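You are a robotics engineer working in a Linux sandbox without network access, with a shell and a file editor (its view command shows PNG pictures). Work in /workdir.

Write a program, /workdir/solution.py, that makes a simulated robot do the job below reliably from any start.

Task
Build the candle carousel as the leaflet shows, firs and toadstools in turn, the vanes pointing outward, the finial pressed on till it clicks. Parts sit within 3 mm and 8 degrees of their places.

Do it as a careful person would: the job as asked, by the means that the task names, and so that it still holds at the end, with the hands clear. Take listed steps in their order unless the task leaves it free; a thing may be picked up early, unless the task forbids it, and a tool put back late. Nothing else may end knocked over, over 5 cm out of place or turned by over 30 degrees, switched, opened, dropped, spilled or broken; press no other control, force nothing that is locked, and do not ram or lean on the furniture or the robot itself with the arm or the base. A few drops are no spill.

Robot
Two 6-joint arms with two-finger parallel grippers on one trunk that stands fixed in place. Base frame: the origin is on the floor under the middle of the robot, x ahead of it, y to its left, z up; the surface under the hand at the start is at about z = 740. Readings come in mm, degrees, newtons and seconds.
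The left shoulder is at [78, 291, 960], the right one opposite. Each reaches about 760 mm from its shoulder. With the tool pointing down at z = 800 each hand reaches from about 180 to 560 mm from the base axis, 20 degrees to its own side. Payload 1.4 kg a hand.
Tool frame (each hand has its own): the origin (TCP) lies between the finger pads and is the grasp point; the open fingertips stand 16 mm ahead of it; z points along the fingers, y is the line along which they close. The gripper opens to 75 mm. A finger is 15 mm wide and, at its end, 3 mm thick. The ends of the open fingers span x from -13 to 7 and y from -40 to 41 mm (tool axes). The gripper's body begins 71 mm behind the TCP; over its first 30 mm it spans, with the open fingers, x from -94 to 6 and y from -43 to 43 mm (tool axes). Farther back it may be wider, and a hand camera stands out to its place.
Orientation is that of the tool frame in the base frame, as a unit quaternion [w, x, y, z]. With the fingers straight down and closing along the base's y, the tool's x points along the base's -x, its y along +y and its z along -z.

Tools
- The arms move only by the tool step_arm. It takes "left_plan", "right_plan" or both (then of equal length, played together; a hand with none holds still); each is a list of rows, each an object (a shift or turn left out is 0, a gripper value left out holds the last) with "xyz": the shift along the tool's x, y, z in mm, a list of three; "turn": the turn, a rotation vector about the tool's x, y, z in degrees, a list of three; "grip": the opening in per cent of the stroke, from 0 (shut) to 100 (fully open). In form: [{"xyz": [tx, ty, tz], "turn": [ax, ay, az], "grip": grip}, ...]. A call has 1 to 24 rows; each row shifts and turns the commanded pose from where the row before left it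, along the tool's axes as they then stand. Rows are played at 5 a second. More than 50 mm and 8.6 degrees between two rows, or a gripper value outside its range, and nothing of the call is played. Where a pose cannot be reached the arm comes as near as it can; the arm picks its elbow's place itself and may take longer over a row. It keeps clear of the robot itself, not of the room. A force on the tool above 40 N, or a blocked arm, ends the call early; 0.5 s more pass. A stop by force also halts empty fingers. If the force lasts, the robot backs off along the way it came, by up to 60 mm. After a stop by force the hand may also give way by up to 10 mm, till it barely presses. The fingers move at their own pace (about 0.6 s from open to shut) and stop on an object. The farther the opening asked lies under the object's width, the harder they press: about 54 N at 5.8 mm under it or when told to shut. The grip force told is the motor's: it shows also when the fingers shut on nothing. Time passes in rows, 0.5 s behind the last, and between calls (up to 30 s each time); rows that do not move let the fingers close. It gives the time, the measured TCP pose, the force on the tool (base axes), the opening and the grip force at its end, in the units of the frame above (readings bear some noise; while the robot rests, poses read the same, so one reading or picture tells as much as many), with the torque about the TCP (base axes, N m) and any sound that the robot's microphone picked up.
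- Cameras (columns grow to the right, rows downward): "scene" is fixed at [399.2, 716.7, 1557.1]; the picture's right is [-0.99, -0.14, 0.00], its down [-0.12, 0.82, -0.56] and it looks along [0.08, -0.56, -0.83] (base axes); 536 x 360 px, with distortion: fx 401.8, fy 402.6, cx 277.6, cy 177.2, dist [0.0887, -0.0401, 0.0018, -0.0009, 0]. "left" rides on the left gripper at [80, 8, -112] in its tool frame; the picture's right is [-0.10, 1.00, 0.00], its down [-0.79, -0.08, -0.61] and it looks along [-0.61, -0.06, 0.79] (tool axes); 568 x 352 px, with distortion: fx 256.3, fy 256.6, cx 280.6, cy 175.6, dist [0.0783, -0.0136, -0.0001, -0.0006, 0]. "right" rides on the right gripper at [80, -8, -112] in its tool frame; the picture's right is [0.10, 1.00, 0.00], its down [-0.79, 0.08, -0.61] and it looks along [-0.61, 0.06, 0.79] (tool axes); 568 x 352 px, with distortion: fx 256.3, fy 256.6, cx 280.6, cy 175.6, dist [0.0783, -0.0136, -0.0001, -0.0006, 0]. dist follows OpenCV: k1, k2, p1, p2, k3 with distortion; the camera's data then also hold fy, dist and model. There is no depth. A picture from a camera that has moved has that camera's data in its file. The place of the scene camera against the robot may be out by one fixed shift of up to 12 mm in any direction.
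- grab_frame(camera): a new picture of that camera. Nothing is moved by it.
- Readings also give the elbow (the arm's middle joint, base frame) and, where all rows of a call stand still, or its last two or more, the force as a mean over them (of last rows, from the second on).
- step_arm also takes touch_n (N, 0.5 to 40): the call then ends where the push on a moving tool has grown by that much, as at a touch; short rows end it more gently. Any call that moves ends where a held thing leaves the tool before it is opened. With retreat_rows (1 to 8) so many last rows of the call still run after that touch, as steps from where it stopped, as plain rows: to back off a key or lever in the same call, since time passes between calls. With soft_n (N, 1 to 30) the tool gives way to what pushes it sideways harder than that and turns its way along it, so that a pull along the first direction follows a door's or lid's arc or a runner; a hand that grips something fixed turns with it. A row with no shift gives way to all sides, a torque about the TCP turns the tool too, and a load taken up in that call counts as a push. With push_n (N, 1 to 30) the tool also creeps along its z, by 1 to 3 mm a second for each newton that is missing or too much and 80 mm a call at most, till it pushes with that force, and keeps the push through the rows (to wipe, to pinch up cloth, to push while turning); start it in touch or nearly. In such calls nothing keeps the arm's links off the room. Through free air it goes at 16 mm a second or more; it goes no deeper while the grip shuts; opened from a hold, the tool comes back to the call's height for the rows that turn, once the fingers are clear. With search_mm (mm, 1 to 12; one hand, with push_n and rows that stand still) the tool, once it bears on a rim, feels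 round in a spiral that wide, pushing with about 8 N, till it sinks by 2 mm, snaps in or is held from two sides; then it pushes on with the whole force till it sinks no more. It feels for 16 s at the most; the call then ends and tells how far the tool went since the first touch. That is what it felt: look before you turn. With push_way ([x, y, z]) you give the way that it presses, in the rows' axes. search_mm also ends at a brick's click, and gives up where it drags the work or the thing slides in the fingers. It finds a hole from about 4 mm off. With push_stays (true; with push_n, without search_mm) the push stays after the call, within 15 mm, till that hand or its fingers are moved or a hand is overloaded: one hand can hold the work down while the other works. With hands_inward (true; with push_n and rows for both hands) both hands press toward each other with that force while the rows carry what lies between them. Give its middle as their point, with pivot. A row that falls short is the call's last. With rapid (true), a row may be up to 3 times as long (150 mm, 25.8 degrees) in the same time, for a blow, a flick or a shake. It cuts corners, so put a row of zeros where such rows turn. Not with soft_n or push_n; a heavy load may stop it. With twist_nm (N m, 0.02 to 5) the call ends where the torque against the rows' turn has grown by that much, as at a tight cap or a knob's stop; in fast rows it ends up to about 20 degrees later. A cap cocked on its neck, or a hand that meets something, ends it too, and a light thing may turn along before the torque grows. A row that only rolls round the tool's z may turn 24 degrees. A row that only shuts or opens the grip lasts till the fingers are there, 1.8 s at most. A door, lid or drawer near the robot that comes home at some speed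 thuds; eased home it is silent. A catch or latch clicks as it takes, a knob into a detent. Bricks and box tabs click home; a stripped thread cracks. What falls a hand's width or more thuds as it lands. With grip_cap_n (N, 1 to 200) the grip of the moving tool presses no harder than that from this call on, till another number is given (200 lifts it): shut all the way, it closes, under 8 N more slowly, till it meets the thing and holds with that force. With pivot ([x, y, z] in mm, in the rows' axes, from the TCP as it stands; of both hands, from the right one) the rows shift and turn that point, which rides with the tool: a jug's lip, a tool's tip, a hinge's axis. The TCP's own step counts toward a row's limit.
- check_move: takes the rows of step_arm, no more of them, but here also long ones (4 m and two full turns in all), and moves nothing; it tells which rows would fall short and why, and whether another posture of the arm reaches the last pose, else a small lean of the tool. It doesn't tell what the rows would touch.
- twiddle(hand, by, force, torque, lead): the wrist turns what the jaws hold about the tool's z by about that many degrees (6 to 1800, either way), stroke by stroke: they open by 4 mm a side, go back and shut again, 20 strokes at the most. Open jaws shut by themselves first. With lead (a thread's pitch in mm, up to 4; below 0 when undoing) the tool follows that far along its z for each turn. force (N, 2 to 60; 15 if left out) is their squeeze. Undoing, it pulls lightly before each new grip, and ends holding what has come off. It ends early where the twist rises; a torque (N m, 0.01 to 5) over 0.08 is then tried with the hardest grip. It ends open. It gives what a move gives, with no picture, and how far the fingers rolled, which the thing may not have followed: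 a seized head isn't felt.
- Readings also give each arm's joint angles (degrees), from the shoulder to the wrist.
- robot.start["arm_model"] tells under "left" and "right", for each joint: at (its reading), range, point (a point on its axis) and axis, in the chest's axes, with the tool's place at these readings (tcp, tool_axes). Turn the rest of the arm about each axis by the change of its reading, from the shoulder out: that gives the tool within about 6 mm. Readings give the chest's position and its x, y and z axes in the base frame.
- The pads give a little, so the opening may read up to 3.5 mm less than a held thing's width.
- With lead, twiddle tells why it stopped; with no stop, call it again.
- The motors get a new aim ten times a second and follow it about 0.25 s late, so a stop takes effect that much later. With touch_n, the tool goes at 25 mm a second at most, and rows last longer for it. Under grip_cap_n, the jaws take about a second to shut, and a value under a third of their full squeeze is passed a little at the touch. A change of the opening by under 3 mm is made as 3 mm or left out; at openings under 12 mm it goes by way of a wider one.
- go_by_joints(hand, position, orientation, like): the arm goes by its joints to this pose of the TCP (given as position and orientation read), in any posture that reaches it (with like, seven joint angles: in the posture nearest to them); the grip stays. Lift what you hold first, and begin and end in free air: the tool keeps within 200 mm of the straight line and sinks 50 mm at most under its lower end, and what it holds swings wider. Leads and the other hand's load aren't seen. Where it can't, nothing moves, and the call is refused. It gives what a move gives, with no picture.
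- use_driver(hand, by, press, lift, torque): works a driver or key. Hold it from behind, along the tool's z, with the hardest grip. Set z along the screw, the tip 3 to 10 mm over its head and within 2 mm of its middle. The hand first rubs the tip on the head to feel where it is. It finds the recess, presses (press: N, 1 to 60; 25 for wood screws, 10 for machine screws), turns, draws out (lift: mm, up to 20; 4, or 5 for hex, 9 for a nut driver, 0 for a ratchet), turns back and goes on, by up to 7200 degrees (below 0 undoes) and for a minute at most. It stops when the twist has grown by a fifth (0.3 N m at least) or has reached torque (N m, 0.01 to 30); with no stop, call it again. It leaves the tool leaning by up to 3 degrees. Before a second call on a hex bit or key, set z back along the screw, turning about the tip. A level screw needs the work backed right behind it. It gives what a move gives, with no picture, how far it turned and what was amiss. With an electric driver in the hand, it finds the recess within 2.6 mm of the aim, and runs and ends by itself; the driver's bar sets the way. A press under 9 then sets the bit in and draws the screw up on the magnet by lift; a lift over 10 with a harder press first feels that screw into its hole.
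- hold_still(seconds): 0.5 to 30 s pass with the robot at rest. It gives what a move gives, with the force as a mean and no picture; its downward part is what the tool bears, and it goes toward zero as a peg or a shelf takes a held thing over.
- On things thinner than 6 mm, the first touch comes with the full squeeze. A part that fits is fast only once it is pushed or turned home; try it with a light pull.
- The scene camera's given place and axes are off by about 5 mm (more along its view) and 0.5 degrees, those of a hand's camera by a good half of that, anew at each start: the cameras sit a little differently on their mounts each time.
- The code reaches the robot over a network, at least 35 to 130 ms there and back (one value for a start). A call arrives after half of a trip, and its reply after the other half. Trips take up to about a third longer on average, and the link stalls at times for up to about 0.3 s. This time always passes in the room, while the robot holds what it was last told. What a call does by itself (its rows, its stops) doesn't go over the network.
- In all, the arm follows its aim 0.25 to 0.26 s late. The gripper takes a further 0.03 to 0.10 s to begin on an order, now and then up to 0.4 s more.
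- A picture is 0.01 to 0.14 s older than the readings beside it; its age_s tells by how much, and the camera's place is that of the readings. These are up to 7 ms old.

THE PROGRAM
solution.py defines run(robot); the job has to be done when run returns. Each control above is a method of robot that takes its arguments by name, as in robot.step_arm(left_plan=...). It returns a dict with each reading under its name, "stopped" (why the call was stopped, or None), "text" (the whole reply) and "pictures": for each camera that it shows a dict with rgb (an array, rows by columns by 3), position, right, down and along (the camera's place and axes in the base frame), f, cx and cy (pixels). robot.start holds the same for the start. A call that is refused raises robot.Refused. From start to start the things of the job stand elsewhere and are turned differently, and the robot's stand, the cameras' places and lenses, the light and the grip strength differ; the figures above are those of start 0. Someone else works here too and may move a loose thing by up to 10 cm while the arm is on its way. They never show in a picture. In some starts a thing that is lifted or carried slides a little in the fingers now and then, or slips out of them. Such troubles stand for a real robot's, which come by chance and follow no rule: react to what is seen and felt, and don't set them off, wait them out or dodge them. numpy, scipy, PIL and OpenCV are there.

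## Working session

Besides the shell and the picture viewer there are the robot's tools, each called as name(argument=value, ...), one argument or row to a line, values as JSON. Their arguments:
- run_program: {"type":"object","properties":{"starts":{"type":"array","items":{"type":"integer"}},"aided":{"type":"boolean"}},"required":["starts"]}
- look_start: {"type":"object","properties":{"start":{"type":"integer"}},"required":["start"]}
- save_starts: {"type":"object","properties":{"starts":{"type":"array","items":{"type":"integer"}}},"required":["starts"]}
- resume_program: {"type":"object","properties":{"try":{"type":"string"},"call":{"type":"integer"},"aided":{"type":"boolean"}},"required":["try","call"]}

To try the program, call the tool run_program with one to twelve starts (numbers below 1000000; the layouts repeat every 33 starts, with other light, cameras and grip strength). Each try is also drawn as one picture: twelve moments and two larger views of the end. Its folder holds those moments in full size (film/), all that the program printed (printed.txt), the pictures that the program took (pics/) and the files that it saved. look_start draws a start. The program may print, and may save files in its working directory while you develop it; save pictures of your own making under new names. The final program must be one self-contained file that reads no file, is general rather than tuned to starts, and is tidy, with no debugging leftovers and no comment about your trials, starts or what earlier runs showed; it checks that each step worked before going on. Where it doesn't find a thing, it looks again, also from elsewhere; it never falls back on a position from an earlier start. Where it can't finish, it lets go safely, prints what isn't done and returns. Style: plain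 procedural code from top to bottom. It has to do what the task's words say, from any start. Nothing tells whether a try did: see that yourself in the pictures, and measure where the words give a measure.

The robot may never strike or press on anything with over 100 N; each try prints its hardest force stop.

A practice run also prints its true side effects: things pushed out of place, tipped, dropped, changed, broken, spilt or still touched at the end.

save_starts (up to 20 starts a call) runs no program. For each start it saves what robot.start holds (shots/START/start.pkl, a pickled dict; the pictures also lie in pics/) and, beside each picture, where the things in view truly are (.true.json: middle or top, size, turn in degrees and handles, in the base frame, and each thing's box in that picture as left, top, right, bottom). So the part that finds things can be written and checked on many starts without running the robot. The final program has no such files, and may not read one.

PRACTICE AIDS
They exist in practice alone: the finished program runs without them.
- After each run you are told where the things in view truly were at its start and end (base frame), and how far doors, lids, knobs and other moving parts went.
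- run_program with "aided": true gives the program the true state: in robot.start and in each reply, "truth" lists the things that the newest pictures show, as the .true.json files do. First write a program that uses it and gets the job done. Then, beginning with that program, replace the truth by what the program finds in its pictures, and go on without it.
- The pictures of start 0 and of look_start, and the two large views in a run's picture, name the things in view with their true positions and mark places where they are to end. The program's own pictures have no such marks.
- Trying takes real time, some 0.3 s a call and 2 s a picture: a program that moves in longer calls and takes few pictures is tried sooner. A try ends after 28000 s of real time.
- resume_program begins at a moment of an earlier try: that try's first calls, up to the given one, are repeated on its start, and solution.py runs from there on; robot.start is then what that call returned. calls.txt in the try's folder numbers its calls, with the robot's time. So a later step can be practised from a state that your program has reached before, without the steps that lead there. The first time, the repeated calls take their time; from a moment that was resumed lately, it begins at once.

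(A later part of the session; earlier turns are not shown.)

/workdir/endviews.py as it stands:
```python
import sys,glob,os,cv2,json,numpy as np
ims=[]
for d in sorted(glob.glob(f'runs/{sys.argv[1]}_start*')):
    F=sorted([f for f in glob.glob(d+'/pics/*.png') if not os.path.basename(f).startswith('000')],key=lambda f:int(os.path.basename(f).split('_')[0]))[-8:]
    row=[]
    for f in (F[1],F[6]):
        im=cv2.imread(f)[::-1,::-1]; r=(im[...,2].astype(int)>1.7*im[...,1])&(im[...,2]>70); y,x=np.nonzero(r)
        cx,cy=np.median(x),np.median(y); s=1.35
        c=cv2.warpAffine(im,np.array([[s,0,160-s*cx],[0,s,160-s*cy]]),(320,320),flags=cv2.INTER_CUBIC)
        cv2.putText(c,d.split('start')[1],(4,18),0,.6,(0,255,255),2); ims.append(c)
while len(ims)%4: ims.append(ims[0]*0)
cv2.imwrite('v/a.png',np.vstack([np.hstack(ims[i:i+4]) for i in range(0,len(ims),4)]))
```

View /workdir/v/a.png

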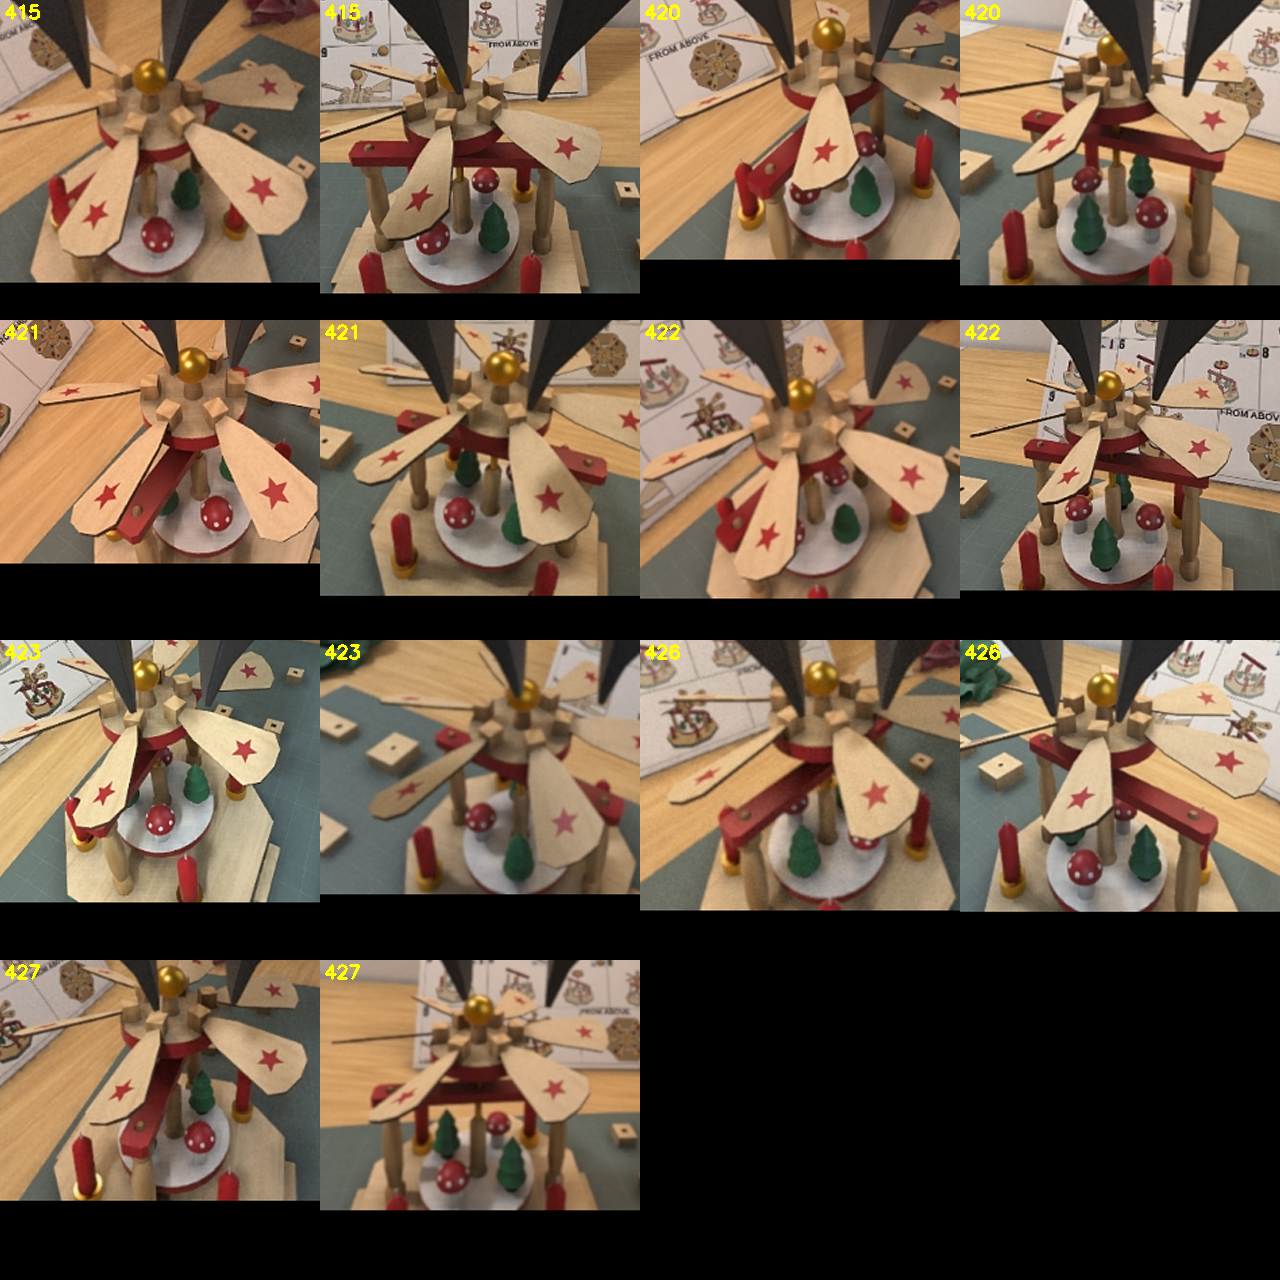

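run_program(
  starts=[603,607,613,617,622,627,631],
  aided=false,
)

```text
start 603: the program ran to its end; ended at 2404 s after 1217 calls; force stops 0; side effects: none; picture: runs/044_start603/film.png
truly, at the start (base frame, mm): spindle turntable middle [583.0, 312.0, 824.0], turned -65.0 degrees; fir figure middle [459.0, 465.0, 776.0], turned -144.0 degrees; toadstool figure middle [373.0, 402.0, 769.0], turned 2.0 degrees; fir figure middle [443.0, 394.0, 776.0], turned 129.0 degrees; toadstool figure middle [296.0, 308.0, 769.0], turned 46.0 degrees; turned pillar middle [524.0, 469.0, 810.0], turned -90.0 degrees; turned pillar middle [524.0, 413.0, 810.0], turned -90.0 degrees; top beam middle [339.0, 381.0, 753.0], turned -90.0 degrees; small candle middle [324.0, 191.0, 780.0], turned -90.0 degrees; small candle middle [324.0, 141.0, 780.0], turned -90.0 degrees; small candle middle [324.0, 91.0, 780.0], turned -90.0 degrees; small candle middle [324.0, 41.0, 780.0], turned -90.0 degrees; fan hub middle [334.0, -74.0, 773.0], turned -90.0 degrees; fan vane middle [424.0, -84.0, 764.0], turned -90.0 degrees; fan vane middle [286.0, 32.0, 759.0], turned -97.0 degrees; fan vane middle [548.0, -105.0, 759.0], turned -124.0 degrees
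truly, at the end (base frame, mm): spindle turntable middle [488.0, 116.0, 832.0], turned -76.0 degrees; fir figure middle [460.0, 133.0, 811.0], turned 170.0 degrees; toadstool figure middle [505.0, 145.0, 803.0], turned 12.0 degrees; fir figure middle [516.0, 100.0, 811.0], turned -156.0 degrees; toadstool figure middle [471.0, 88.0, 804.0], turned 20.0 degrees; turned pillar middle [488.0, 48.0, 814.0], turned -96.0 degrees; turned pillar middle [488.0, 185.0, 814.0], turned -121.0 degrees; top beam middle [488.0, 116.0, 866.0], turned -90.0 degrees; small candle middle [434.0, 63.0, 798.0], turned -107.0 degrees; small candle middle [434.0, 170.0, 798.0], turned -100.0 degrees; small candle middle [542.0, 63.0, 798.0], turned -64.0 degrees; small candle middle [542.0, 170.0, 798.0], turned -47.0 degrees; fan hub middle [489.0, 116.0, 911.0], turned -64.0 degrees; fan vane middle [453.0, 64.0, 912.0], turned -124.0 degrees; fan vane middle [426.0, 121.0, 912.0], turned 176.0 degrees; fan vane middle [551.0, 112.0, 911.0], turned -4.0 degrees
Setback: the vane has slid in the right hand
Setback: the vane has slid in the right hand
Setback: the vane has slid in the right hand
Setback: the vane has slid in the right hand
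The carousel is built.

start 607: the program ran to its end; ended at 2292 s after 1157 calls; force stops 0; side effects: none; picture: runs/044_start607/film.png
truly, at the start (base frame, mm): spindle turntable middle [520.0, 273.0, 824.0], turned -108.0 degrees; fir figure middle [479.0, 465.0, 776.0], turned -34.0 degrees; toadstool figure middle [443.0, 517.0, 760.0], turned 104.0 degrees; fir figure middle [336.0, 367.0, 776.0], turned -164.0 degrees; toadstool figure middle [234.0, 205.0, 769.0], turned -39.0 degrees; turned pillar middle [474.0, 419.0, 810.0], turned -90.0 degrees; turned pillar middle [474.0, 363.0, 810.0], turned -90.0 degrees; top beam middle [289.0, 331.0, 753.0], turned -90.0 degrees; small candle middle [274.0, 141.0, 780.0], turned -90.0 degrees; small candle middle [274.0, 91.0, 780.0], turned -90.0 degrees; small candle middle [274.0, 41.0, 780.0], turned -90.0 degrees; small candle middle [274.0, -9.0, 780.0], turned -90.0 degrees; fan hub middle [284.0, -140.0, 773.0], turned -22.0 degrees; fan vane middle [374.0, -134.0, 764.0], turned -90.0 degrees; fan vane middle [440.0, -134.0, 764.0], turned -90.0 degrees; fan vane middle [527.0, -88.0, 761.0], turned 93.0 degrees
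truly, at the end (base frame, mm): spindle turntable middle [438.0, 66.0, 832.0], turned -128.0 degrees; fir figure middle [442.0, 33.0, 811.0], turned 124.0 degrees; toadstool figure middle [405.0, 62.0, 803.0], turned 72.0 degrees; fir figure middle [434.0, 99.0, 811.0], turned -130.0 degrees; toadstool figure middle [470.0, 70.0, 803.0], turned 37.0 degrees; turned pillar middle [438.0, -2.0, 814.0], turned -99.0 degrees; turned pillar middle [438.0, 134.0, 814.0], turned -120.0 degrees; top beam middle [438.0, 66.0, 866.0], turned -90.0 degrees; small candle middle [384.0, 120.0, 798.0], turned -110.0 degrees; small candle middle [491.0, 119.0, 798.0], turned -70.0 degrees; small candle middle [492.0, 12.0, 798.0], turned -110.0 degrees; small candle middle [384.0, 12.0, 798.0], turned -60.0 degrees; fan hub middle [437.0, 67.0, 911.0], turned 12.0 degrees; fan vane middle [479.0, 20.0, 912.0], turned -48.0 degrees; fan vane middle [417.0, 7.0, 912.0], turned -108.0 degrees; fan vane middle [457.0, 126.0, 911.0], turned 72.0 degrees
Setback: the right hand does not get round the vane
Setback: the vane cannot be set from this grasp
Setback: the right hand did not get to its goal
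The carousel is built.

start 613: the program ran to its end; ended at 2253 s after 1195 calls; force stops 0; side effects: none; picture: runs/044_start613/film.png
truly, at the start (base frame, mm): spindle turntable middle [535.0, 323.0, 824.0], turned -140.0 degrees; fir figure middle [417.0, 555.0, 767.0], turned 133.0 degrees; toadstool figure middle [331.0, 434.0, 769.0], turned 43.0 degrees; fir figure middle [408.0, 386.0, 776.0], turned 12.0 degrees; toadstool figure middle [244.0, 312.0, 769.0], turned -49.0 degrees; turned pillar middle [474.0, 469.0, 810.0], turned -90.0 degrees; turned pillar middle [474.0, 413.0, 810.0], turned -90.0 degrees; top beam middle [289.0, 381.0, 753.0], turned -90.0 degrees; small candle middle [274.0, 191.0, 780.0], turned -90.0 degrees; small candle middle [274.0, 141.0, 780.0], turned -90.0 degrees; small candle middle [274.0, 91.0, 780.0], turned -90.0 degrees; small candle middle [274.0, 41.0, 780.0], turned -90.0 degrees; fan hub middle [250.0, -20.0, 773.0], turned 8.0 degrees; fan vane middle [374.0, -84.0, 764.0], turned -90.0 degrees; fan vane middle [440.0, -84.0, 764.0], turned -90.0 degrees; fan vane middle [570.0, -55.0, 754.0], turned 14.0 degrees
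truly, at the end (base frame, mm): spindle turntable middle [438.0, 116.0, 832.0], turned -169.0 degrees; fir figure middle [410.0, 134.0, 811.0], turned 74.0 degrees; toadstool figure middle [456.0, 144.0, 803.0], turned 34.0 degrees; turned pillar middle [438.0, 48.0, 814.0], turned -100.0 degrees; turned pillar middle [438.0, 184.0, 814.0], turned -129.0 degrees; top beam middle [438.0, 116.0, 866.0], turned -90.0 degrees; small candle middle [384.0, 63.0, 798.0], turned -110.0 degrees; small candle middle [384.0, 170.0, 798.0], turned -100.0 degrees; small candle middle [492.0, 62.0, 798.0], turned -72.0 degrees; small candle middle [491.0, 170.0, 798.0], turned -50.0 degrees; fan hub middle [438.0, 116.0, 911.0], turned 43.0 degrees; fan vane middle [393.0, 73.0, 912.0], turned -137.0 degrees; fan vane middle [453.0, 55.0, 911.0], turned -77.0 degrees; fan vane middle [378.0, 134.0, 912.0], turned 164.0 degrees; fan vane middle [499.0, 98.0, 911.0], turned -17.0 degrees; fan vane middle [484.0, 160.0, 911.0], turned 43.0 degrees
Setback: the left hand does not get round the vane
The carousel is built.

start 617: the program ran to its end; ended at 2503 s after 1280 calls; force stops 0; side effects: none; picture: runs/044_start617/film.png
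truly, at the start (base frame, mm): spindle turntable middle [641.0, 264.0, 824.0], turned -11.0 degrees; fir figure middle [436.0, 404.0, 776.0], turned 119.0 degrees; toadstool figure middle [437.0, 277.0, 769.0], turned -140.0 degrees; fir figure middle [527.0, 304.0, 776.0], turned -82.0 degrees; toadstool figure middle [340.0, 320.0, 769.0], turned -46.0 degrees; turned pillar middle [574.0, 419.0, 810.0], turned -90.0 degrees; turned pillar middle [574.0, 363.0, 810.0], turned -90.0 degrees; top beam middle [389.0, 331.0, 753.0], turned -90.0 degrees; small candle middle [374.0, 141.0, 780.0], turned -90.0 degrees; small candle middle [374.0, 91.0, 780.0], turned -90.0 degrees; small candle middle [374.0, 41.0, 780.0], turned -90.0 degrees; small candle middle [374.0, -9.0, 780.0], turned -90.0 degrees; fan hub middle [372.0, -143.0, 773.0], turned 8.0 degrees; fan vane middle [474.0, -134.0, 764.0], turned -90.0 degrees; fan vane middle [540.0, -134.0, 764.0], turned -90.0 degrees; fan vane middle [665.0, -82.0, 754.0], turned -18.0 degrees
truly, at the end (base frame, mm): spindle turntable middle [538.0, 66.0, 832.0], turned -23.0 degrees; fir figure middle [508.0, 53.0, 811.0], turned 110.0 degrees; toadstool figure middle [525.0, 96.0, 804.0], turned -170.0 degrees; fir figure middle [568.0, 79.0, 811.0], turned -154.0 degrees; toadstool figure middle [550.0, 35.0, 803.0], turned -43.0 degrees; turned pillar middle [538.0, -2.0, 814.0], turned -109.0 degrees; turned pillar middle [538.0, 134.0, 814.0], turned -120.0 degrees; top beam middle [537.0, 66.0, 866.0], turned -90.0 degrees; small candle middle [591.0, 12.0, 798.0], turned -70.0 degrees; small candle middle [592.0, 119.0, 798.0], turned -79.0 degrees; small candle middle [484.0, 119.0, 798.0], turned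 -70.0 degrees; small candle middle [484.0, 12.0, 798.0], turned -81.0 degrees; fan hub middle [538.0, 65.0, 911.0], turned 102.0 degrees; fan vane middle [551.0, 4.0, 911.0], turned -78.0 degrees; fan vane middle [598.0, 45.0, 911.0], turned -18.0 degrees; fan vane middle [525.0, 127.0, 912.0], turned 102.0 degrees
Setback: the right hand does not get round the beam
Setback: the right hand does not get round the beam
The carousel is built.

start 622: the program ran to its end; ended at 2640 s after 1324 calls; force stops 0; side effects: none; picture: runs/044_start622/film.png
truly, at the start (base frame, mm): spindle turntable middle [658.0, 341.0, 815.0], turned 111.0 degrees; fir figure middle [615.0, 475.0, 767.0], turned 95.0 degrees; toadstool figure middle [505.0, 315.0, 769.0], turned -106.0 degrees; fir figure middle [523.0, 362.0, 776.0], turned 19.0 degrees; toadstool figure middle [332.0, 254.0, 769.0], turned -37.0 degrees; turned pillar middle [574.0, 419.0, 810.0], turned -90.0 degrees; turned pillar middle [574.0, 363.0, 810.0], turned -90.0 degrees; top beam middle [387.0, 401.0, 753.0], turned 53.0 degrees; small candle middle [374.0, 141.0, 780.0], turned -90.0 degrees; small candle middle [374.0, 91.0, 780.0], turned -90.0 degrees; small candle middle [374.0, 41.0, 780.0], turned -90.0 degrees; small candle middle [374.0, -9.0, 780.0], turned -90.0 degrees; fan hub middle [345.0, -97.0, 773.0], turned 2.0 degrees; fan vane middle [458.0, -149.0, 759.0], turned -155.0 degrees; fan vane middle [540.0, -134.0, 764.0], turned -90.0 degrees; fan vane middle [664.0, -98.0, 751.0], turned 47.0 degrees
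truly, at the end (base frame, mm): spindle turntable middle [538.0, 66.0, 832.0], turned 10.0 degrees; fir figure middle [565.0, 48.0, 811.0], turned -21.0 degrees; toadstool figure middle [556.0, 93.0, 803.0], turned 169.0 degrees; fir figure middle [511.0, 85.0, 811.0], turned -29.0 degrees; toadstool figure middle [519.0, 39.0, 803.0], turned -93.0 degrees; turned pillar middle [538.0, 134.0, 814.0], turned -120.0 degrees; turned pillar middle [538.0, -2.0, 814.0], turned -110.0 degrees; top beam middle [537.0, 66.0, 866.0], turned 90.0 degrees; small candle middle [484.0, 12.0, 798.0], turned -100.0 degrees; small candle middle [591.0, 12.0, 798.0], turned -60.0 degrees; small candle middle [592.0, 120.0, 798.0], turned -71.0 degrees; small candle middle [484.0, 120.0, 798.0], turned -89.0 degrees; fan hub middle [537.0, 66.0, 911.0], turned -89.0 degrees; fan vane middle [591.0, 99.0, 912.0], turned 31.0 degrees; fan vane middle [482.0, 96.0, 911.0], turned 151.0 degrees; fan vane middle [539.0, 3.0, 911.0], turned -89.0 degrees
Setback: the right camera cannot see the place of the vane
The carousel is built.

start 627: the program ran to its end; ended at 2392 s after 1187 calls; force stops 0; side effects: none; picture: runs/044_start627/film.png
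truly, at the start (base frame, mm): spindle turntable middle [552.0, 271.0, 824.0], turned 108.0 degrees; fir figure middle [421.0, 462.0, 776.0], turned 140.0 degrees; toadstool figure middle [285.0, 304.0, 769.0], turned 102.0 degrees; fir figure middle [281.0, 404.0, 776.0], turned -67.0 degrees; toadstool figure middle [235.0, 29.0, 769.0], turned 115.0 degrees; turned pillar middle [474.0, 419.0, 810.0], turned -90.0 degrees; turned pillar middle [474.0, 363.0, 810.0], turned -90.0 degrees; top beam middle [309.0, 460.0, 753.0], turned 3.0 degrees; small candle middle [274.0, 141.0, 780.0], turned -90.0 degrees; small candle middle [274.0, 91.0, 780.0], turned -90.0 degrees; small candle middle [274.0, 41.0, 780.0], turned -90.0 degrees; small candle middle [274.0, -9.0, 780.0], turned -90.0 degrees; fan hub middle [227.0, -124.0, 773.0], turned 18.0 degrees; fan vane middle [372.0, -89.0, 761.0], turned -127.0 degrees; fan vane middle [440.0, -134.0, 764.0], turned -90.0 degrees; fan vane middle [551.0, -80.0, 753.0], turned 174.0 degrees
truly, at the end (base frame, mm): spindle turntable middle [438.0, 66.0, 832.0], turned 136.0 degrees; fir figure middle [405.0, 66.0, 811.0], turned 149.0 degrees; toadstool figure middle [437.0, 99.0, 803.0], turned 126.0 degrees; fir figure middle [471.0, 67.0, 811.0], turned -115.0 degrees; toadstool figure middle [438.0, 34.0, 804.0], turned 97.0 degrees; turned pillar middle [438.0, -2.0, 814.0], turned -120.0 degrees; turned pillar middle [438.0, 134.0, 814.0], turned -120.0 degrees; top beam middle [437.0, 66.0, 866.0], turned -90.0 degrees; small candle middle [384.0, 120.0, 798.0], turned -111.0 degrees; small candle middle [384.0, 12.0, 798.0], turned -121.0 degrees; small candle middle [492.0, 12.0, 798.0], turned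 -109.0 degrees; small candle middle [492.0, 120.0, 798.0], turned -60.0 degrees; fan hub middle [438.0, 67.0, 911.0], turned 116.0 degrees; fan vane middle [403.0, 14.0, 912.0], turned -124.0 degrees; fan vane middle [465.0, 10.0, 912.0], turned -64.0 degrees; fan vane middle [375.0, 71.0, 911.0], turned 176.0 degrees
Setback: the toadstool is not where it was
Setback: the left hand does not get round the toadstool
The carousel is built.

start 631: the program ran to its end; ended at 3470 s after 1743 calls; force stops 0; side effects: none; picture: runs/044_start631/film.png
truly, at the start (base frame, mm): spindle turntable middle [628.0, 204.0, 824.0], turned 37.0 degrees; fir figure middle [581.0, 439.0, 767.0], turned 135.0 degrees; toadstool figure middle [433.0, 315.0, 769.0], turned 118.0 degrees; fir figure middle [415.0, 471.0, 751.0], turned 39.0 degrees; toadstool figure middle [339.0, 143.0, 769.0], turned -147.0 degrees; turned pillar middle [574.0, 369.0, 810.0], turned -90.0 degrees; turned pillar middle [574.0, 313.0, 810.0], turned -90.0 degrees; top beam middle [389.0, 281.0, 753.0], turned -90.0 degrees; small candle middle [374.0, 91.0, 780.0], turned -90.0 degrees; small candle middle [374.0, 41.0, 780.0], turned -90.0 degrees; small candle middle [374.0, -9.0, 780.0], turned -90.0 degrees; small candle middle [374.0, -59.0, 780.0], turned -90.0 degrees; fan hub middle [325.0, -146.0, 773.0], turned -144.0 degrees; fan vane middle [474.0, -184.0, 764.0], turned -90.0 degrees; fan vane middle [540.0, -184.0, 764.0], turned -90.0 degrees; fan vane middle [633.0, -165.0, 757.0], turned 139.0 degrees
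truly, at the end (base frame, mm): spindle turntable middle [538.0, 16.0, 832.0], turned 11.0 degrees; fir figure middle [556.0, 43.0, 811.0], turned 108.0 degrees; toadstool figure middle [510.0, 34.0, 804.0], turned 85.0 degrees; fir figure middle [519.0, -11.0, 811.0], turned -64.0 degrees; toadstool figure middle [565.0, -3.0, 803.0], turned -149.0 degrees; turned pillar middle [538.0, -52.0, 814.0], turned -90.0 degrees; turned pillar middle [538.0, 84.0, 814.0], turned -109.0 degrees; top beam middle [538.0, 16.0, 866.0], turned -90.0 degrees; small candle middle [591.0, -38.0, 798.0], turned -56.0 degrees; small candle middle [591.0, 70.0, 798.0], turned -71.0 degrees; small candle middle [484.0, 69.0, 798.0], turned -89.0 degrees; small candle middle [484.0, -38.0, 798.0], turned -79.0 degrees; fan hub middle [538.0, 16.0, 911.0], turned 97.0 degrees; fan vane middle [546.0, -47.0, 911.0], turned -83.0 degrees; fan vane middle [488.0, -22.0, 911.0], turned -143.0 degrees; fan vane middle [530.0, 78.0, 911.0], turned 97.0 degrees
Setback: the vane does not sit right
Setback: the vane is not on its seat
Setback: the fingers did not close well on the hub
Setback: the vane does not go into its place
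Setback: the fingers did not close well on the vane
The carousel is built.
```

```bash
cd /workdir; python3 endviews.py 044; cmp solution.py final.py && echo same; ls v | head
```

```text
same
a.png
b.png
c.png
med_left.png
med_right.png
```

View /workdir/v/a.png

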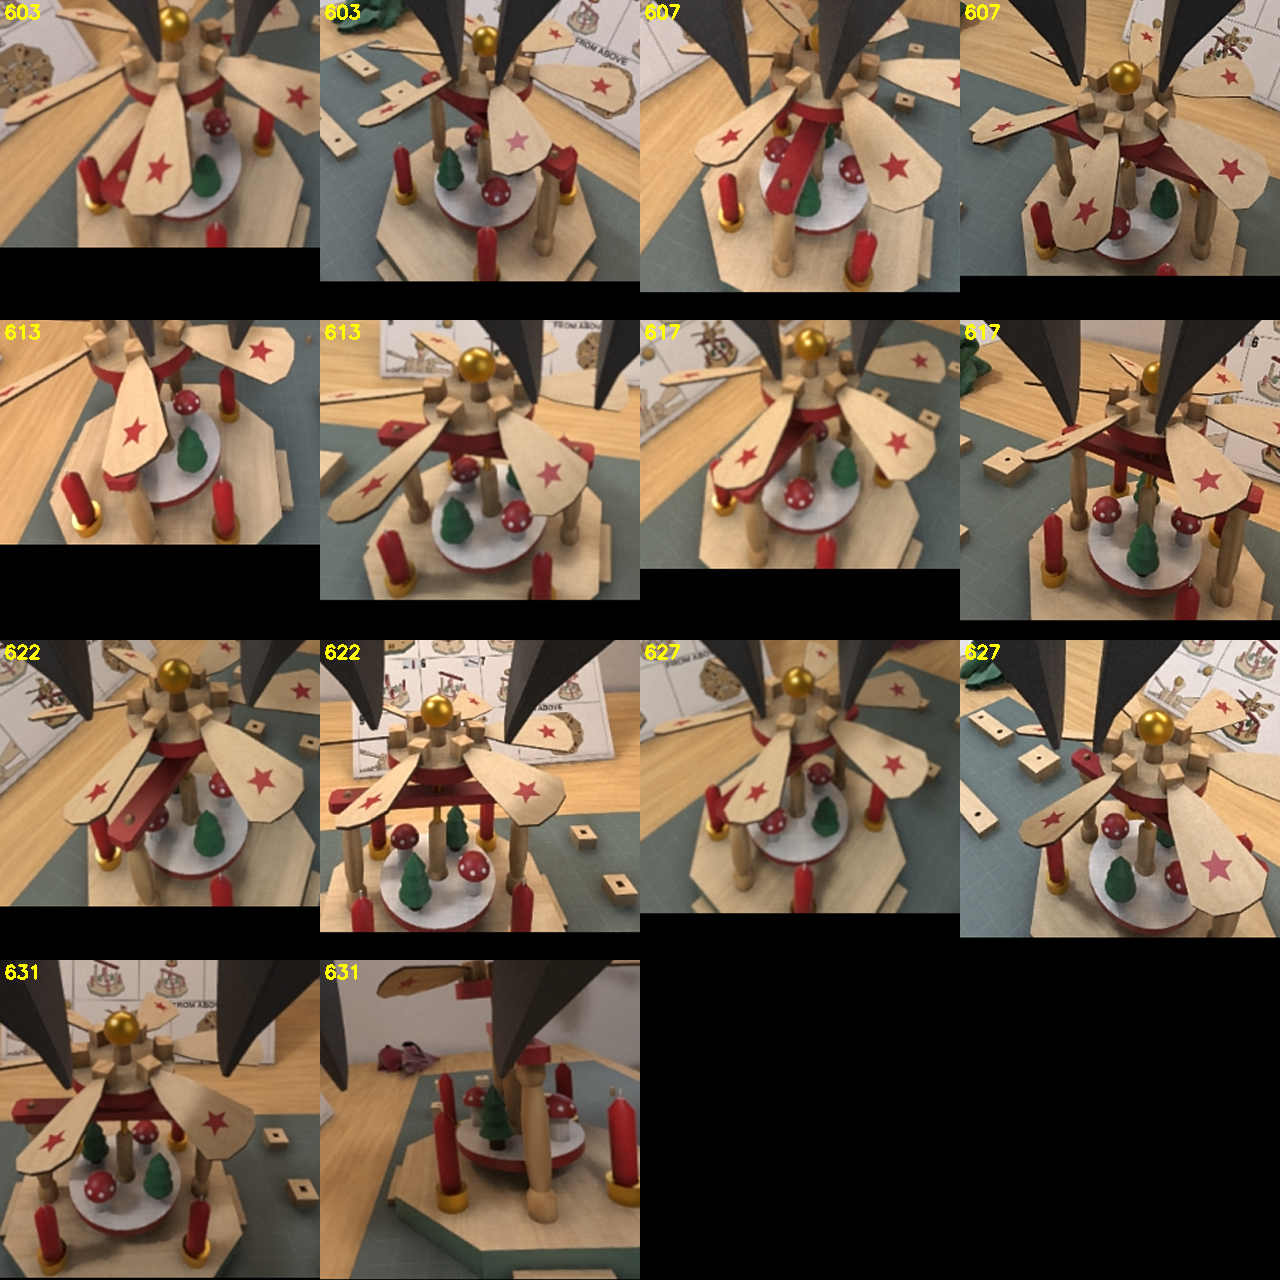

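```bash
cd /workdir; ls; cat endviews.py; for d in $(find . -maxdepth 3 -name printed.txt | grep -E '04[34]' | sort); do echo "== $d"; cat $d; done
```

```text
__pycache__
ba.py
ba27.pkl
bg
build.sh
cal27.pkl
cal27.py
cams10.pkl
cams27.pkl
cams27b.pkl
ck16.pkl
crop.py
cs.py
dev.py
ds
ds.py
e.py
e1.py
e2.py
e3.py
e4.py
e5.py
endviews.py
ex.py
exp.py
fin.py
final.py
geo.json
geo0.json
harness.py
holes.pkl
kin.py
lg.py
lib.py
ll.sh
make.py
mk.py
mont.py
o1.txt
o2.txt
old
pics
pp.sh
runs
shots
sm.sh
solution.py
src
start0
stub_solution.py
sub.py
t.py
t10.py
t11.py
t12.py
t13.py
t2.py
t3.py
t4.py
t5.py
t6.py
t7.py
t8.py
t9.py
td.py
th.py
thv.py
tk.py
tp.py
tq.py
tr.py
tr2.py
tv.py
tv2.py
v
vane_views.pkl
vis.py
import sys,glob,os,cv2,json,numpy as np
ims=[]
for d in sorted(glob.glob(f'runs/{sys.argv[1]}_start*')):
    F=sorted([f for f in glob.glob(d+'/pics/*.png') if not os.path.basename(f).startswith('000')],key=lambda f:int(os.path.basename(f).split('_')[0]))[-8:]
    row=[]
    for f in (F[1],F[6]):
        im=cv2.imread(f)[::-1,::-1]; r=(im[...,2].astype(int)>1.7*im[...,1])&(im[...,2]>70); y,x=np.nonzero(r)
        cx,cy=np.median(x),np.median(y); s=1.35
        c=cv2.warpAffine(im,np.array([[s,0,160-s*cx],[0,s,160-s*cy]]),(320,320),flags=cv2.INTER_CUBIC)
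        cv2.putText(c,d.split('start')[1],(4,18),0,.6,(0,255,255),2); ims.append(c)
while len(ims)%4: ims.append(ims[0]*0)
cv2.imwrite('v/a.png',np.vstack([np.hstack(ims[i:i+4]) for i in range(0,len(ims),4)]))
== ./runs/043_start415/printed.txt
Setback: the vane is not in the right hand
The carousel is built.
== ./runs/043_start420/printed.txt
Setback: the right camera cannot see the place of the fir
Setback: the left hand does not get round the vane
Setback: the left hand does not get round the vane
Setback: the fingers did not close well on the vane
The carousel is built.
== ./runs/043_start421/printed.txt
Setback: the vane is not where it was
The carousel is built.
== ./runs/043_start422/printed.txt
Setback: the right camera cannot see the place of the toadstool
Setback: the right camera cannot see the place of the toadstool
Setback: the right hand does not get round the beam
Setback: the beam has slid, or its seat has turned away
Setback: the left hand did not get to its goal
Setback: the vane is not in the left hand
Setback: the vane cannot be set from this grasp
The carousel is built.
== ./runs/043_start423/printed.txt
Setback: the left hand did not get to its goal
Setback: the left hand did not get to its goal
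Setback: the fingers did not close well on the finial
Setback: the fingers did not close well on the finial
The carousel is built.
== ./runs/043_start426/printed.txt
Setback: the right camera cannot see the place of the fir
The carousel is built.
== ./runs/043_start427/printed.txt
Setback: the vane cannot be set from this grasp
Setback: there is no way to take a vane
The carousel is built.
== ./runs/044_start603/printed.txt
Setback: the vane has slid in the right hand
Setback: the vane has slid in the right hand
Setback: the vane has slid in the right hand
Setback: the vane has slid in the right hand
The carousel is built.
== ./runs/044_start607/printed.txt
Setback: the right hand does not get round the vane
Setback: the vane cannot be set from this grasp
Setback: the right hand did not get to its goal
The carousel is built.
== ./runs/044_start613/printed.txt
Setback: the left hand does not get round the vane
The carousel is built.
== ./runs/044_start617/printed.txt
Setback: the right hand does not get round the beam
Setback: the right hand does not get round the beam
The carousel is built.
== ./runs/044_start622/printed.txt
Setback: the right camera cannot see the place of the vane
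The carousel is built.
== ./runs/044_start627/printed.txt
Setback: the toadstool is not where it was
Setback: the left hand does not get round the toadstool
The carousel is built.
== ./runs/044_start631/printed.txt
Setback: the vane does not sit right
Setback: the vane is not on its seat
Setback: the fingers did not close well on the hub
Setback: the vane does not go into its place
Setback: the fingers did not close well on the vane
The carousel is built.
```

```bash
cd /workdir; ls runs/044_start631 runs/044_start631/film; grep -n "did not close well\|not on its seat\|does not sit right\|hub" solution.py | head -60
python3 - <<'E'
import glob,cv2,numpy as np
for d in sorted(glob.glob('runs/044_start*')):
    print(d,[ (f.split('/')[-1],cv2.imread(f).shape) for f in sorted(glob.glob(d+'/*.png')+glob.glob(d+'/*.jpg'))])
E
```

```text
runs/044_start631:
calls.txt
film
film.png
pics
printed.txt
solution.py

runs/044_start631/film:
00_0s.png
01_72s.png
02_138s.png
03_298s.png
04_592s.png
05_930s.png
06_1144s.png
07_1566s.png
08_2141s.png
09_2778s.png
10_3086s.png
11_3470s.png
309:def hub_shape():
354:              candle=candle_shape(), beam=beam_shape(), hub=hub_shape(), vane=vane_shape(), finial=finial_shape())
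355:COUNTS = dict(turntable=1, fir=2, toadstool=2, pillar=2, candle=4, beam=1, hub=1, vane=6, finial=1)
1281:             hub=mark(RED, (150, 1500), (0, 0, 18), 22, UP, (4, 0, 9), (4, 0, 9), (6, 0, -8), (6, 0, -8), X),
1292:         dict(vane=BLADE, beam=at(0, 0, 4.5), hub=at(0, 0, 18), pillar=at(0, 0, 60), candle=at(0, 0, 30)).items()}
1602:        for kind in ('candle', 'toadstool', 'fir', 'finial', 'vane', 'turntable', 'hub', 'beam', 'pillar'):
1700:    hub=[(at(0, 0, 34), 11.8, 0, (9, 11)), (at(0, 0, 4), 21.4, 6, (8, 10)),
1714:             hub=grasps_at('hub', [(at(0, 0, 35), 11.2, 0, (9,)), (at(0, 0, 44), 5.2, 3, (10,))]))
2013:             hub=seats_on(None, [at(0, 0, 137.8)], 20),
2014:             vane=seats_on('hub', spin(np.arange(0, 360, 60)) @ at(28, 0, 10.6), 11.4),
2015:             finial=seats_on('hub', [at(0, 0, 39.8)], 8.2))
2016:GUIDES = dict(fir=['turntable'], toadstool=['turntable'], beam=['turntable', 'pillar'], hub=['turntable'],
2017:              vane=['hub'], finial=['hub'])
2018:WHEELS = dict(turntable=90, hub=60)
2085:    """Turns the turntable or the hub until its holes, and the parts on it, lie on those in the views."""
2441:        raise Setback(f'the fingers did not close well on the {part.kind}')
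2443:    view = draw_up(job, hand, 178 - middle[2] if part.kind in ('beam', 'hub') and norm(middle[:2]) < 12 else 35)
2633:        raise Setback(f'the {part.kind} is not on its seat')
2636:        raise Setback(f'the {part.kind} does not sit right')
2656:        elif part.kind == 'hub':
2687:        hub = seated(job, 'hub')[0]
2688:        fit_together(job, views, riders(job, hub), [loose(hub, spread(3, 5))], (5, 3, 2, 1.2))
2700:    """Turns the turntable or the hub by its axle."""
2745:    hub = finial.parent
2746:    hub.T = at(0, 0, hub.T[2, 3]) @ tilt(hub.T[:3, 2], UP) @ frame(R=hub.T[:3, :3])
2762:STEPS = [('turntable',), ('fir', 'toadstool'), ('pillar',), ('candle',), ('beam',), ('hub',), ('vane',), ('finial',)]
2858:        due = holders[0].held.kind in kinds or holders[0].held.kind == 'vane' and seated(job, 'hub')
runs/044_start603 [('film.png', (1000, 1280, 3))]
runs/044_start607 [('film.png', (1000, 1280, 3))]
runs/044_start613 [('film.png', (1000, 1280, 3))]
runs/044_start617 [('film.png', (1000, 1280, 3))]
runs/044_start622 [('film.png', (1000, 1280, 3))]
runs/044_start627 [('film.png', (1000, 1280, 3))]
runs/044_start631 [('film.png', (1000, 1280, 3))]
```

View /workdir/runs/044_start631/film.png

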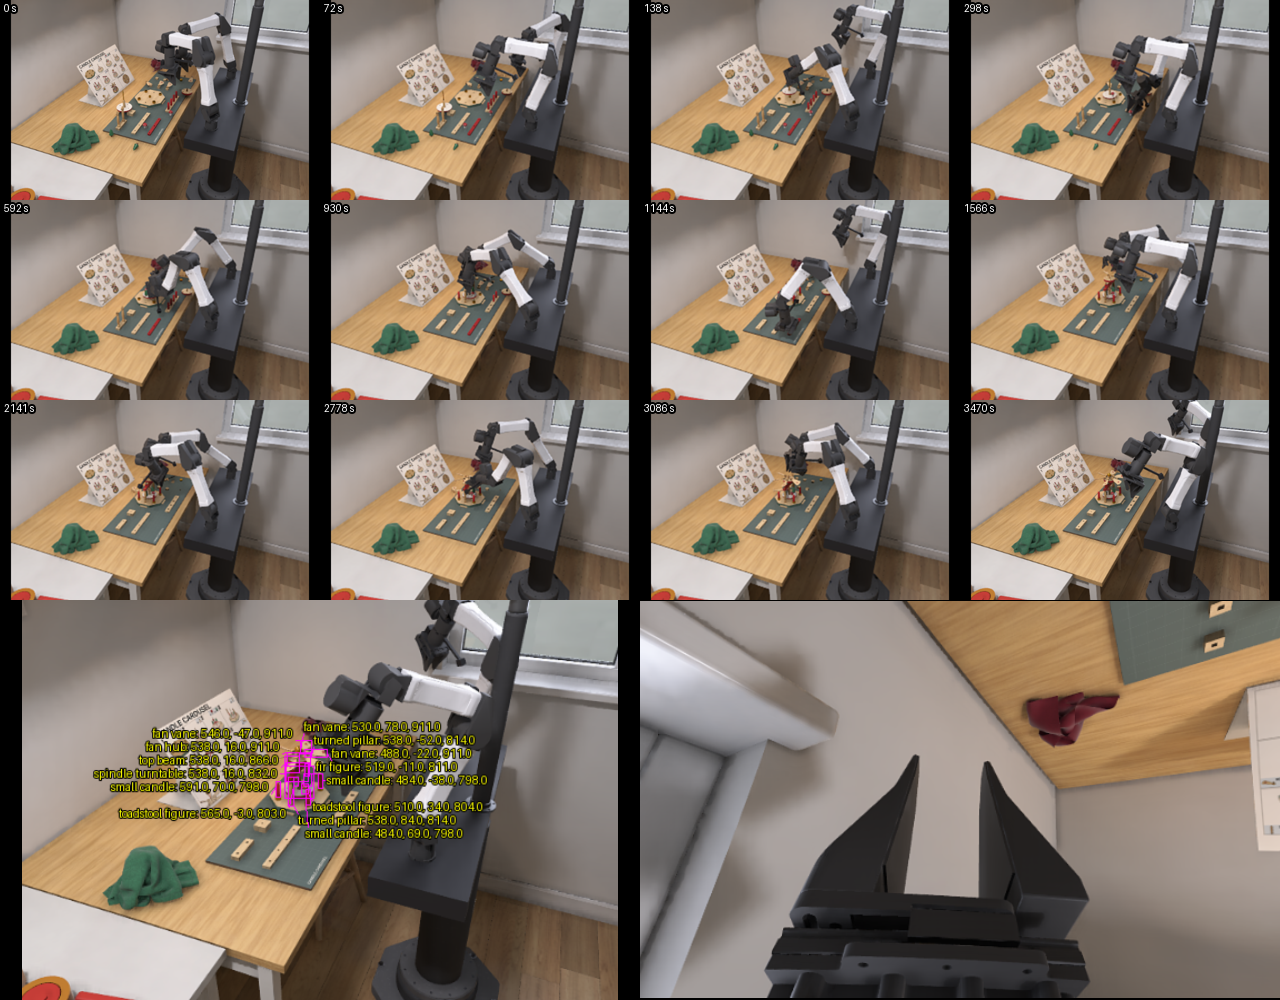

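```bash
cd /workdir; python3 - <<'E'
import glob,cv2,numpy as np
ims=[]
for d in sorted(glob.glob('runs/044_start*')):
    im=cv2.imread(d+'/film.png')
    c=im[-460:].copy()
    cv2.putText(c,d.split('start')[1],(4,40),0,.8,(0,255,255),2)
    ims.append(c)
cv2.imwrite('v/end044_a.png',np.vstack(ims[:3]))
cv2.imwrite('v/end044_b.png',np.vstack(ims[3:6]))
E
sed -n 2615,2760p solution.py
```

```text
def sitting_match(job, part, views):
    """Fits a part, from its seat on, to the views. Returns how well it then matches them."""
    guides, part.T = [part.parent] if part.parent else [], part.seat.T.copy()
    follow_wheels(job, views, [part, *guides])
    others = [body for body in with_riders(job, guides) if body is not part]
    match, count = agreement(fit_together(job, views, others, [loose(part, spread(1.5, 3))], (5, 3, 2, 1.2)), part)
    return match if count > 15 else SEEN


def examine(job, part):
    """Checks that a part which was let go is on its seat, in doubt from all sides. If not, it counts as loose."""
    match = sitting_match(job, part, both_views(job))
    if part.kind == 'finial' and job.clicked:
        return
    if match < SEEN or not is_home(part):
        match = sitting_match(job, part, look_round(job, world(part)[:3, 3]))
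    if match < SEEN - 0.06:
        forget(job, part)
        raise Setback(f'the {part.kind} is not on its seat')
    if not is_home(part):
        unseat(job, part)
        raise Setback(f'the {part.kind} does not sit right')
    part.steady = part.kind in ('pillar', 'candle', 'beam')


def set_on(job, hand, seating):
    """Sets the held part on a seat, with the other hand's camera watching, and lets go of it."""
    part, seat = hand.held, seating.seat
    guides = seated(job, *GUIDES.get(part.kind, []))
    set_world(seat, seating.T)
    rest(job, other(job, hand))
    above = joints_for(hand, frame(np.outer(seat.depth + np.array([22, 18, 14]), UP)) @ seating.T @ inv(part.T))
    travel(job, hand, above[np.minimum(joint_room(above), 0).argmax()])
    observe(job, hand, seat, seat.depth, guides)
    if plan_seating(job, hand, [seat], 1.8).cost == np.inf or norm(offset(seating.T, world(seat))[:3]) > 12:
        raise Setback(f'the {part.kind} has slid, or its seat has turned away')
    goal, depth = seat, seat.depth
    job.clicked &= part.kind != 'finial'
    try:
        if part.kind == 'beam':
            goal, depth = thread_beam(job, hand, seating.T, guides), 12.1
        elif part.kind == 'hub':
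            goal = node(frame(apply(guides[0].T, 150 * UP) * (1, 1, 0)) @ seating.T)
        enter(job, hand, goal, depth, guides, 3 if part.kind == 'beam' else 4.2)
        push_home(job, hand, goal, depth, guides)
    except Setback:
        job.unsure, part.studied = True, False
        if hand.held and height_over(seat, part) < seat.depth + 8:
            draw_up(job, hand, seat.depth + 18 - height_over(seat, part))
        raise
    play(job, hand, [hand.q])
    hand.held, part.T, part.parent, part.seat = None, seat.T.copy(), seat.parent, seat
    let_go(job, hand, part, hand.width)
    examine(job, part)


def presence(job, part, views):
    """How well a seated part matches the better ones of some views, and how many samples say so."""
    pose = part.T
    lines = fit([(view, part) for view in views], [swaying(part)], scene(job))[0]
    part.T = pose
    return agreement(sorted(lines, key=lambda line: line.match.mean())[len(lines) // 3:])


def review(job):
    """Looks at the carousel from all sides, and gives up the parts that are plainly no longer on it."""
    job.unsure, hands = False, [hand for hand in job.hands if not hand.held]
    views = [view for hand in hands for view in look_round(job, 150 * UP, hand)]
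    if len(views) < 2:
        return
    follow_wheels(job, views[::len(hands)], seated(job, *WHEELS))
    if seated(job, 'finial'):
        hub = seated(job, 'hub')[0]
        fit_together(job, views, riders(job, hub), [loose(hub, spread(3, 5))], (5, 3, 2, 1.2))
    for part in seated(job, *SEATS):
        match, count = presence(job, part, views) if part in job.parts else (1, np.inf)
        if match < SEEN or count < 25:
            nearer = [view for hand in hands for view in look_at_part(job, hand, part)]
            match, count = presence(job, part, views + nearer)
        if match < 0.3 and count > 20:
            forget(job, part)
    find_seated(job, views)


def turn_wheel(job, stroke):
    """Turns the turntable or the hub by its axle."""
    hand, wheel, degrees = stroke.hand, stroke.wheel, stroke.degrees
    axle = node(levelled(wheel.kind, wheel.T), kind=wheel.kind)
    rest(job, other(job, hand))
    set_grip(job, hand, stroke.width + OPENING)
    travel(job, hand, joints_for(hand, axle.T @ stroke.T @ at(0, 0, -BACK_OFF)))
    look(job, hand)
    reach_for(job, hand, axle, stroke.T, lambda: look(job, hand))
    set_grip(job, hand, 0)
    grip = inv(axle.T) @ tool_pose(hand)
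    rows = joints_for(hand, axle.T @ spin(np.linspace(0, degrees, int(abs(degrees) / 3) + 2)[1:]) @ grip)
    play(job, hand, shaken(rows, 1, 1) + hand.aim - hand.q)
    wheel.T = wheel.T @ spin(turn_vector(inv(axle.T) @ tool_pose(hand) @ inv(grip))[2])
    play(job, hand, [hand.q])
    let_go(job, hand, wheel, stroke.width + 3)
    inspect_wheel(job, hand, wheel)


def lean(job):
    """Where the finial's middle is, seen from above."""
    return apply(world(seated(job, 'finial')[0]), BALL * UP) * (1, 1, 0)


def set_upright(job):
    """Rights a carousel that leans, by narrowing the fingers round the finial where it ought to be."""
    job.rightings += 1
    finial, grasps, picks = seated(job, 'finial')[0], GRASPS['finial'], []
    place = node(at(0, 0, world(finial)[2, 3]), kind='finial')
    spins = ROUND[abs(ROUND[:, :3, 1] @ unit(lean(job))) > 0.9]
    for hand in job.hands:
        around = surroundings(job, hand, [finial], partner=())
        costs, best = best_poses(hand, place.T @ spins, grasps, 2 * OPENING, around, 0)
        k = (costs + grasps.cost).argmin()
        picks.append(Bag(cost=costs[k], hand=hand, T=spins[best[k]] @ grasps.T[k], width=grasps.width[k]))
    pick = min(picks, key=lambda pick: pick.cost)
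    if pick.cost == np.inf:
        raise Setback('there is no way to right the carousel')
    job.unsure, hand = True, pick.hand
    rest(job, other(job, hand))
    set_grip(job, hand, pick.width + 2 * OPENING)
    travel(job, hand, joints_for(hand, place.T @ pick.T @ at(0, 0, -BACK_OFF)))
    look(job, hand)
    reach_for(job, hand, place, pick.T, lambda: look(job, hand))
    set_grip(job, hand, pick.width + 1)
    let_go(job, hand, finial, pick.width + OPENING)
    hub = finial.parent
    hub.T = at(0, 0, hub.T[2, 3]) @ tilt(hub.T[:3, 2], UP) @ frame(R=hub.T[:3, :3])


def inspect_wheel(job, hand, wheel):
    """Finds how a wheel stands, from above."""
    target = apply(wheel.T, MARKS[wheel.kind].point)
    poses = view_poses(hand, target, 220, 300)
    cost = angle(poses.ways, -UP) + 0.2 * poses.distance + 20 * poses.across
    view = go_and_look(job, hand, poses, cost, target + ring(30, 6, 8), with_riders(job, [wheel]))
    if view is not None:
        find_spin(job, [view], wheel)
        fit_together(job, [view], with_riders(job, [wheel]))


# ---------------------------------------------------------------- the job
```

```bash
cd /workdir; ls runs/044_start631/pics | grep png | wc -l; head -c 600 runs/044_start631/calls.txt; echo; grep -n -i -E "thud|click|sound|left the|stopped" runs/044_start631/calls.txt | cut -c1-220 | head -40; ls runs/044_start631/pics | grep png | sort -n | tail -3
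```

```text
802
1 2.6 s step_arm
2 5.7 s step_arm
3 7.9 s step_arm
4 8.1 s grab_frame
5 9.9 s step_arm
6 10.0 s grab_frame
7 12.7 s step_arm
8 12.9 s grab_frame
9 16.0 s step_arm
10 16.1 s grab_frame
11 18.3 s step_arm
12 18.4 s grab_frame
13 20.8 s step_arm
14 20.9 s grab_frame
15 23.8 s step_arm
16 23.9 s grab_frame
17 29.5 s step_arm
18 29.6 s grab_frame
19 32.5 s step_arm
20 32.7 s grab_frame
21 34.8 s step_arm
22 34.9 s grab_frame
23 37.1 s step_arm
24 37.2 s grab_frame
25 39.6 s step_arm
26 39.7 s grab_frame
27 44.0 s step_arm
28 44.2 s grab_frame
29 47.7 s step_arm
30 50.0 s step_arm
31 50.2 s grab_fra
1808_right.png
1812_left.png
1816_right.png
```

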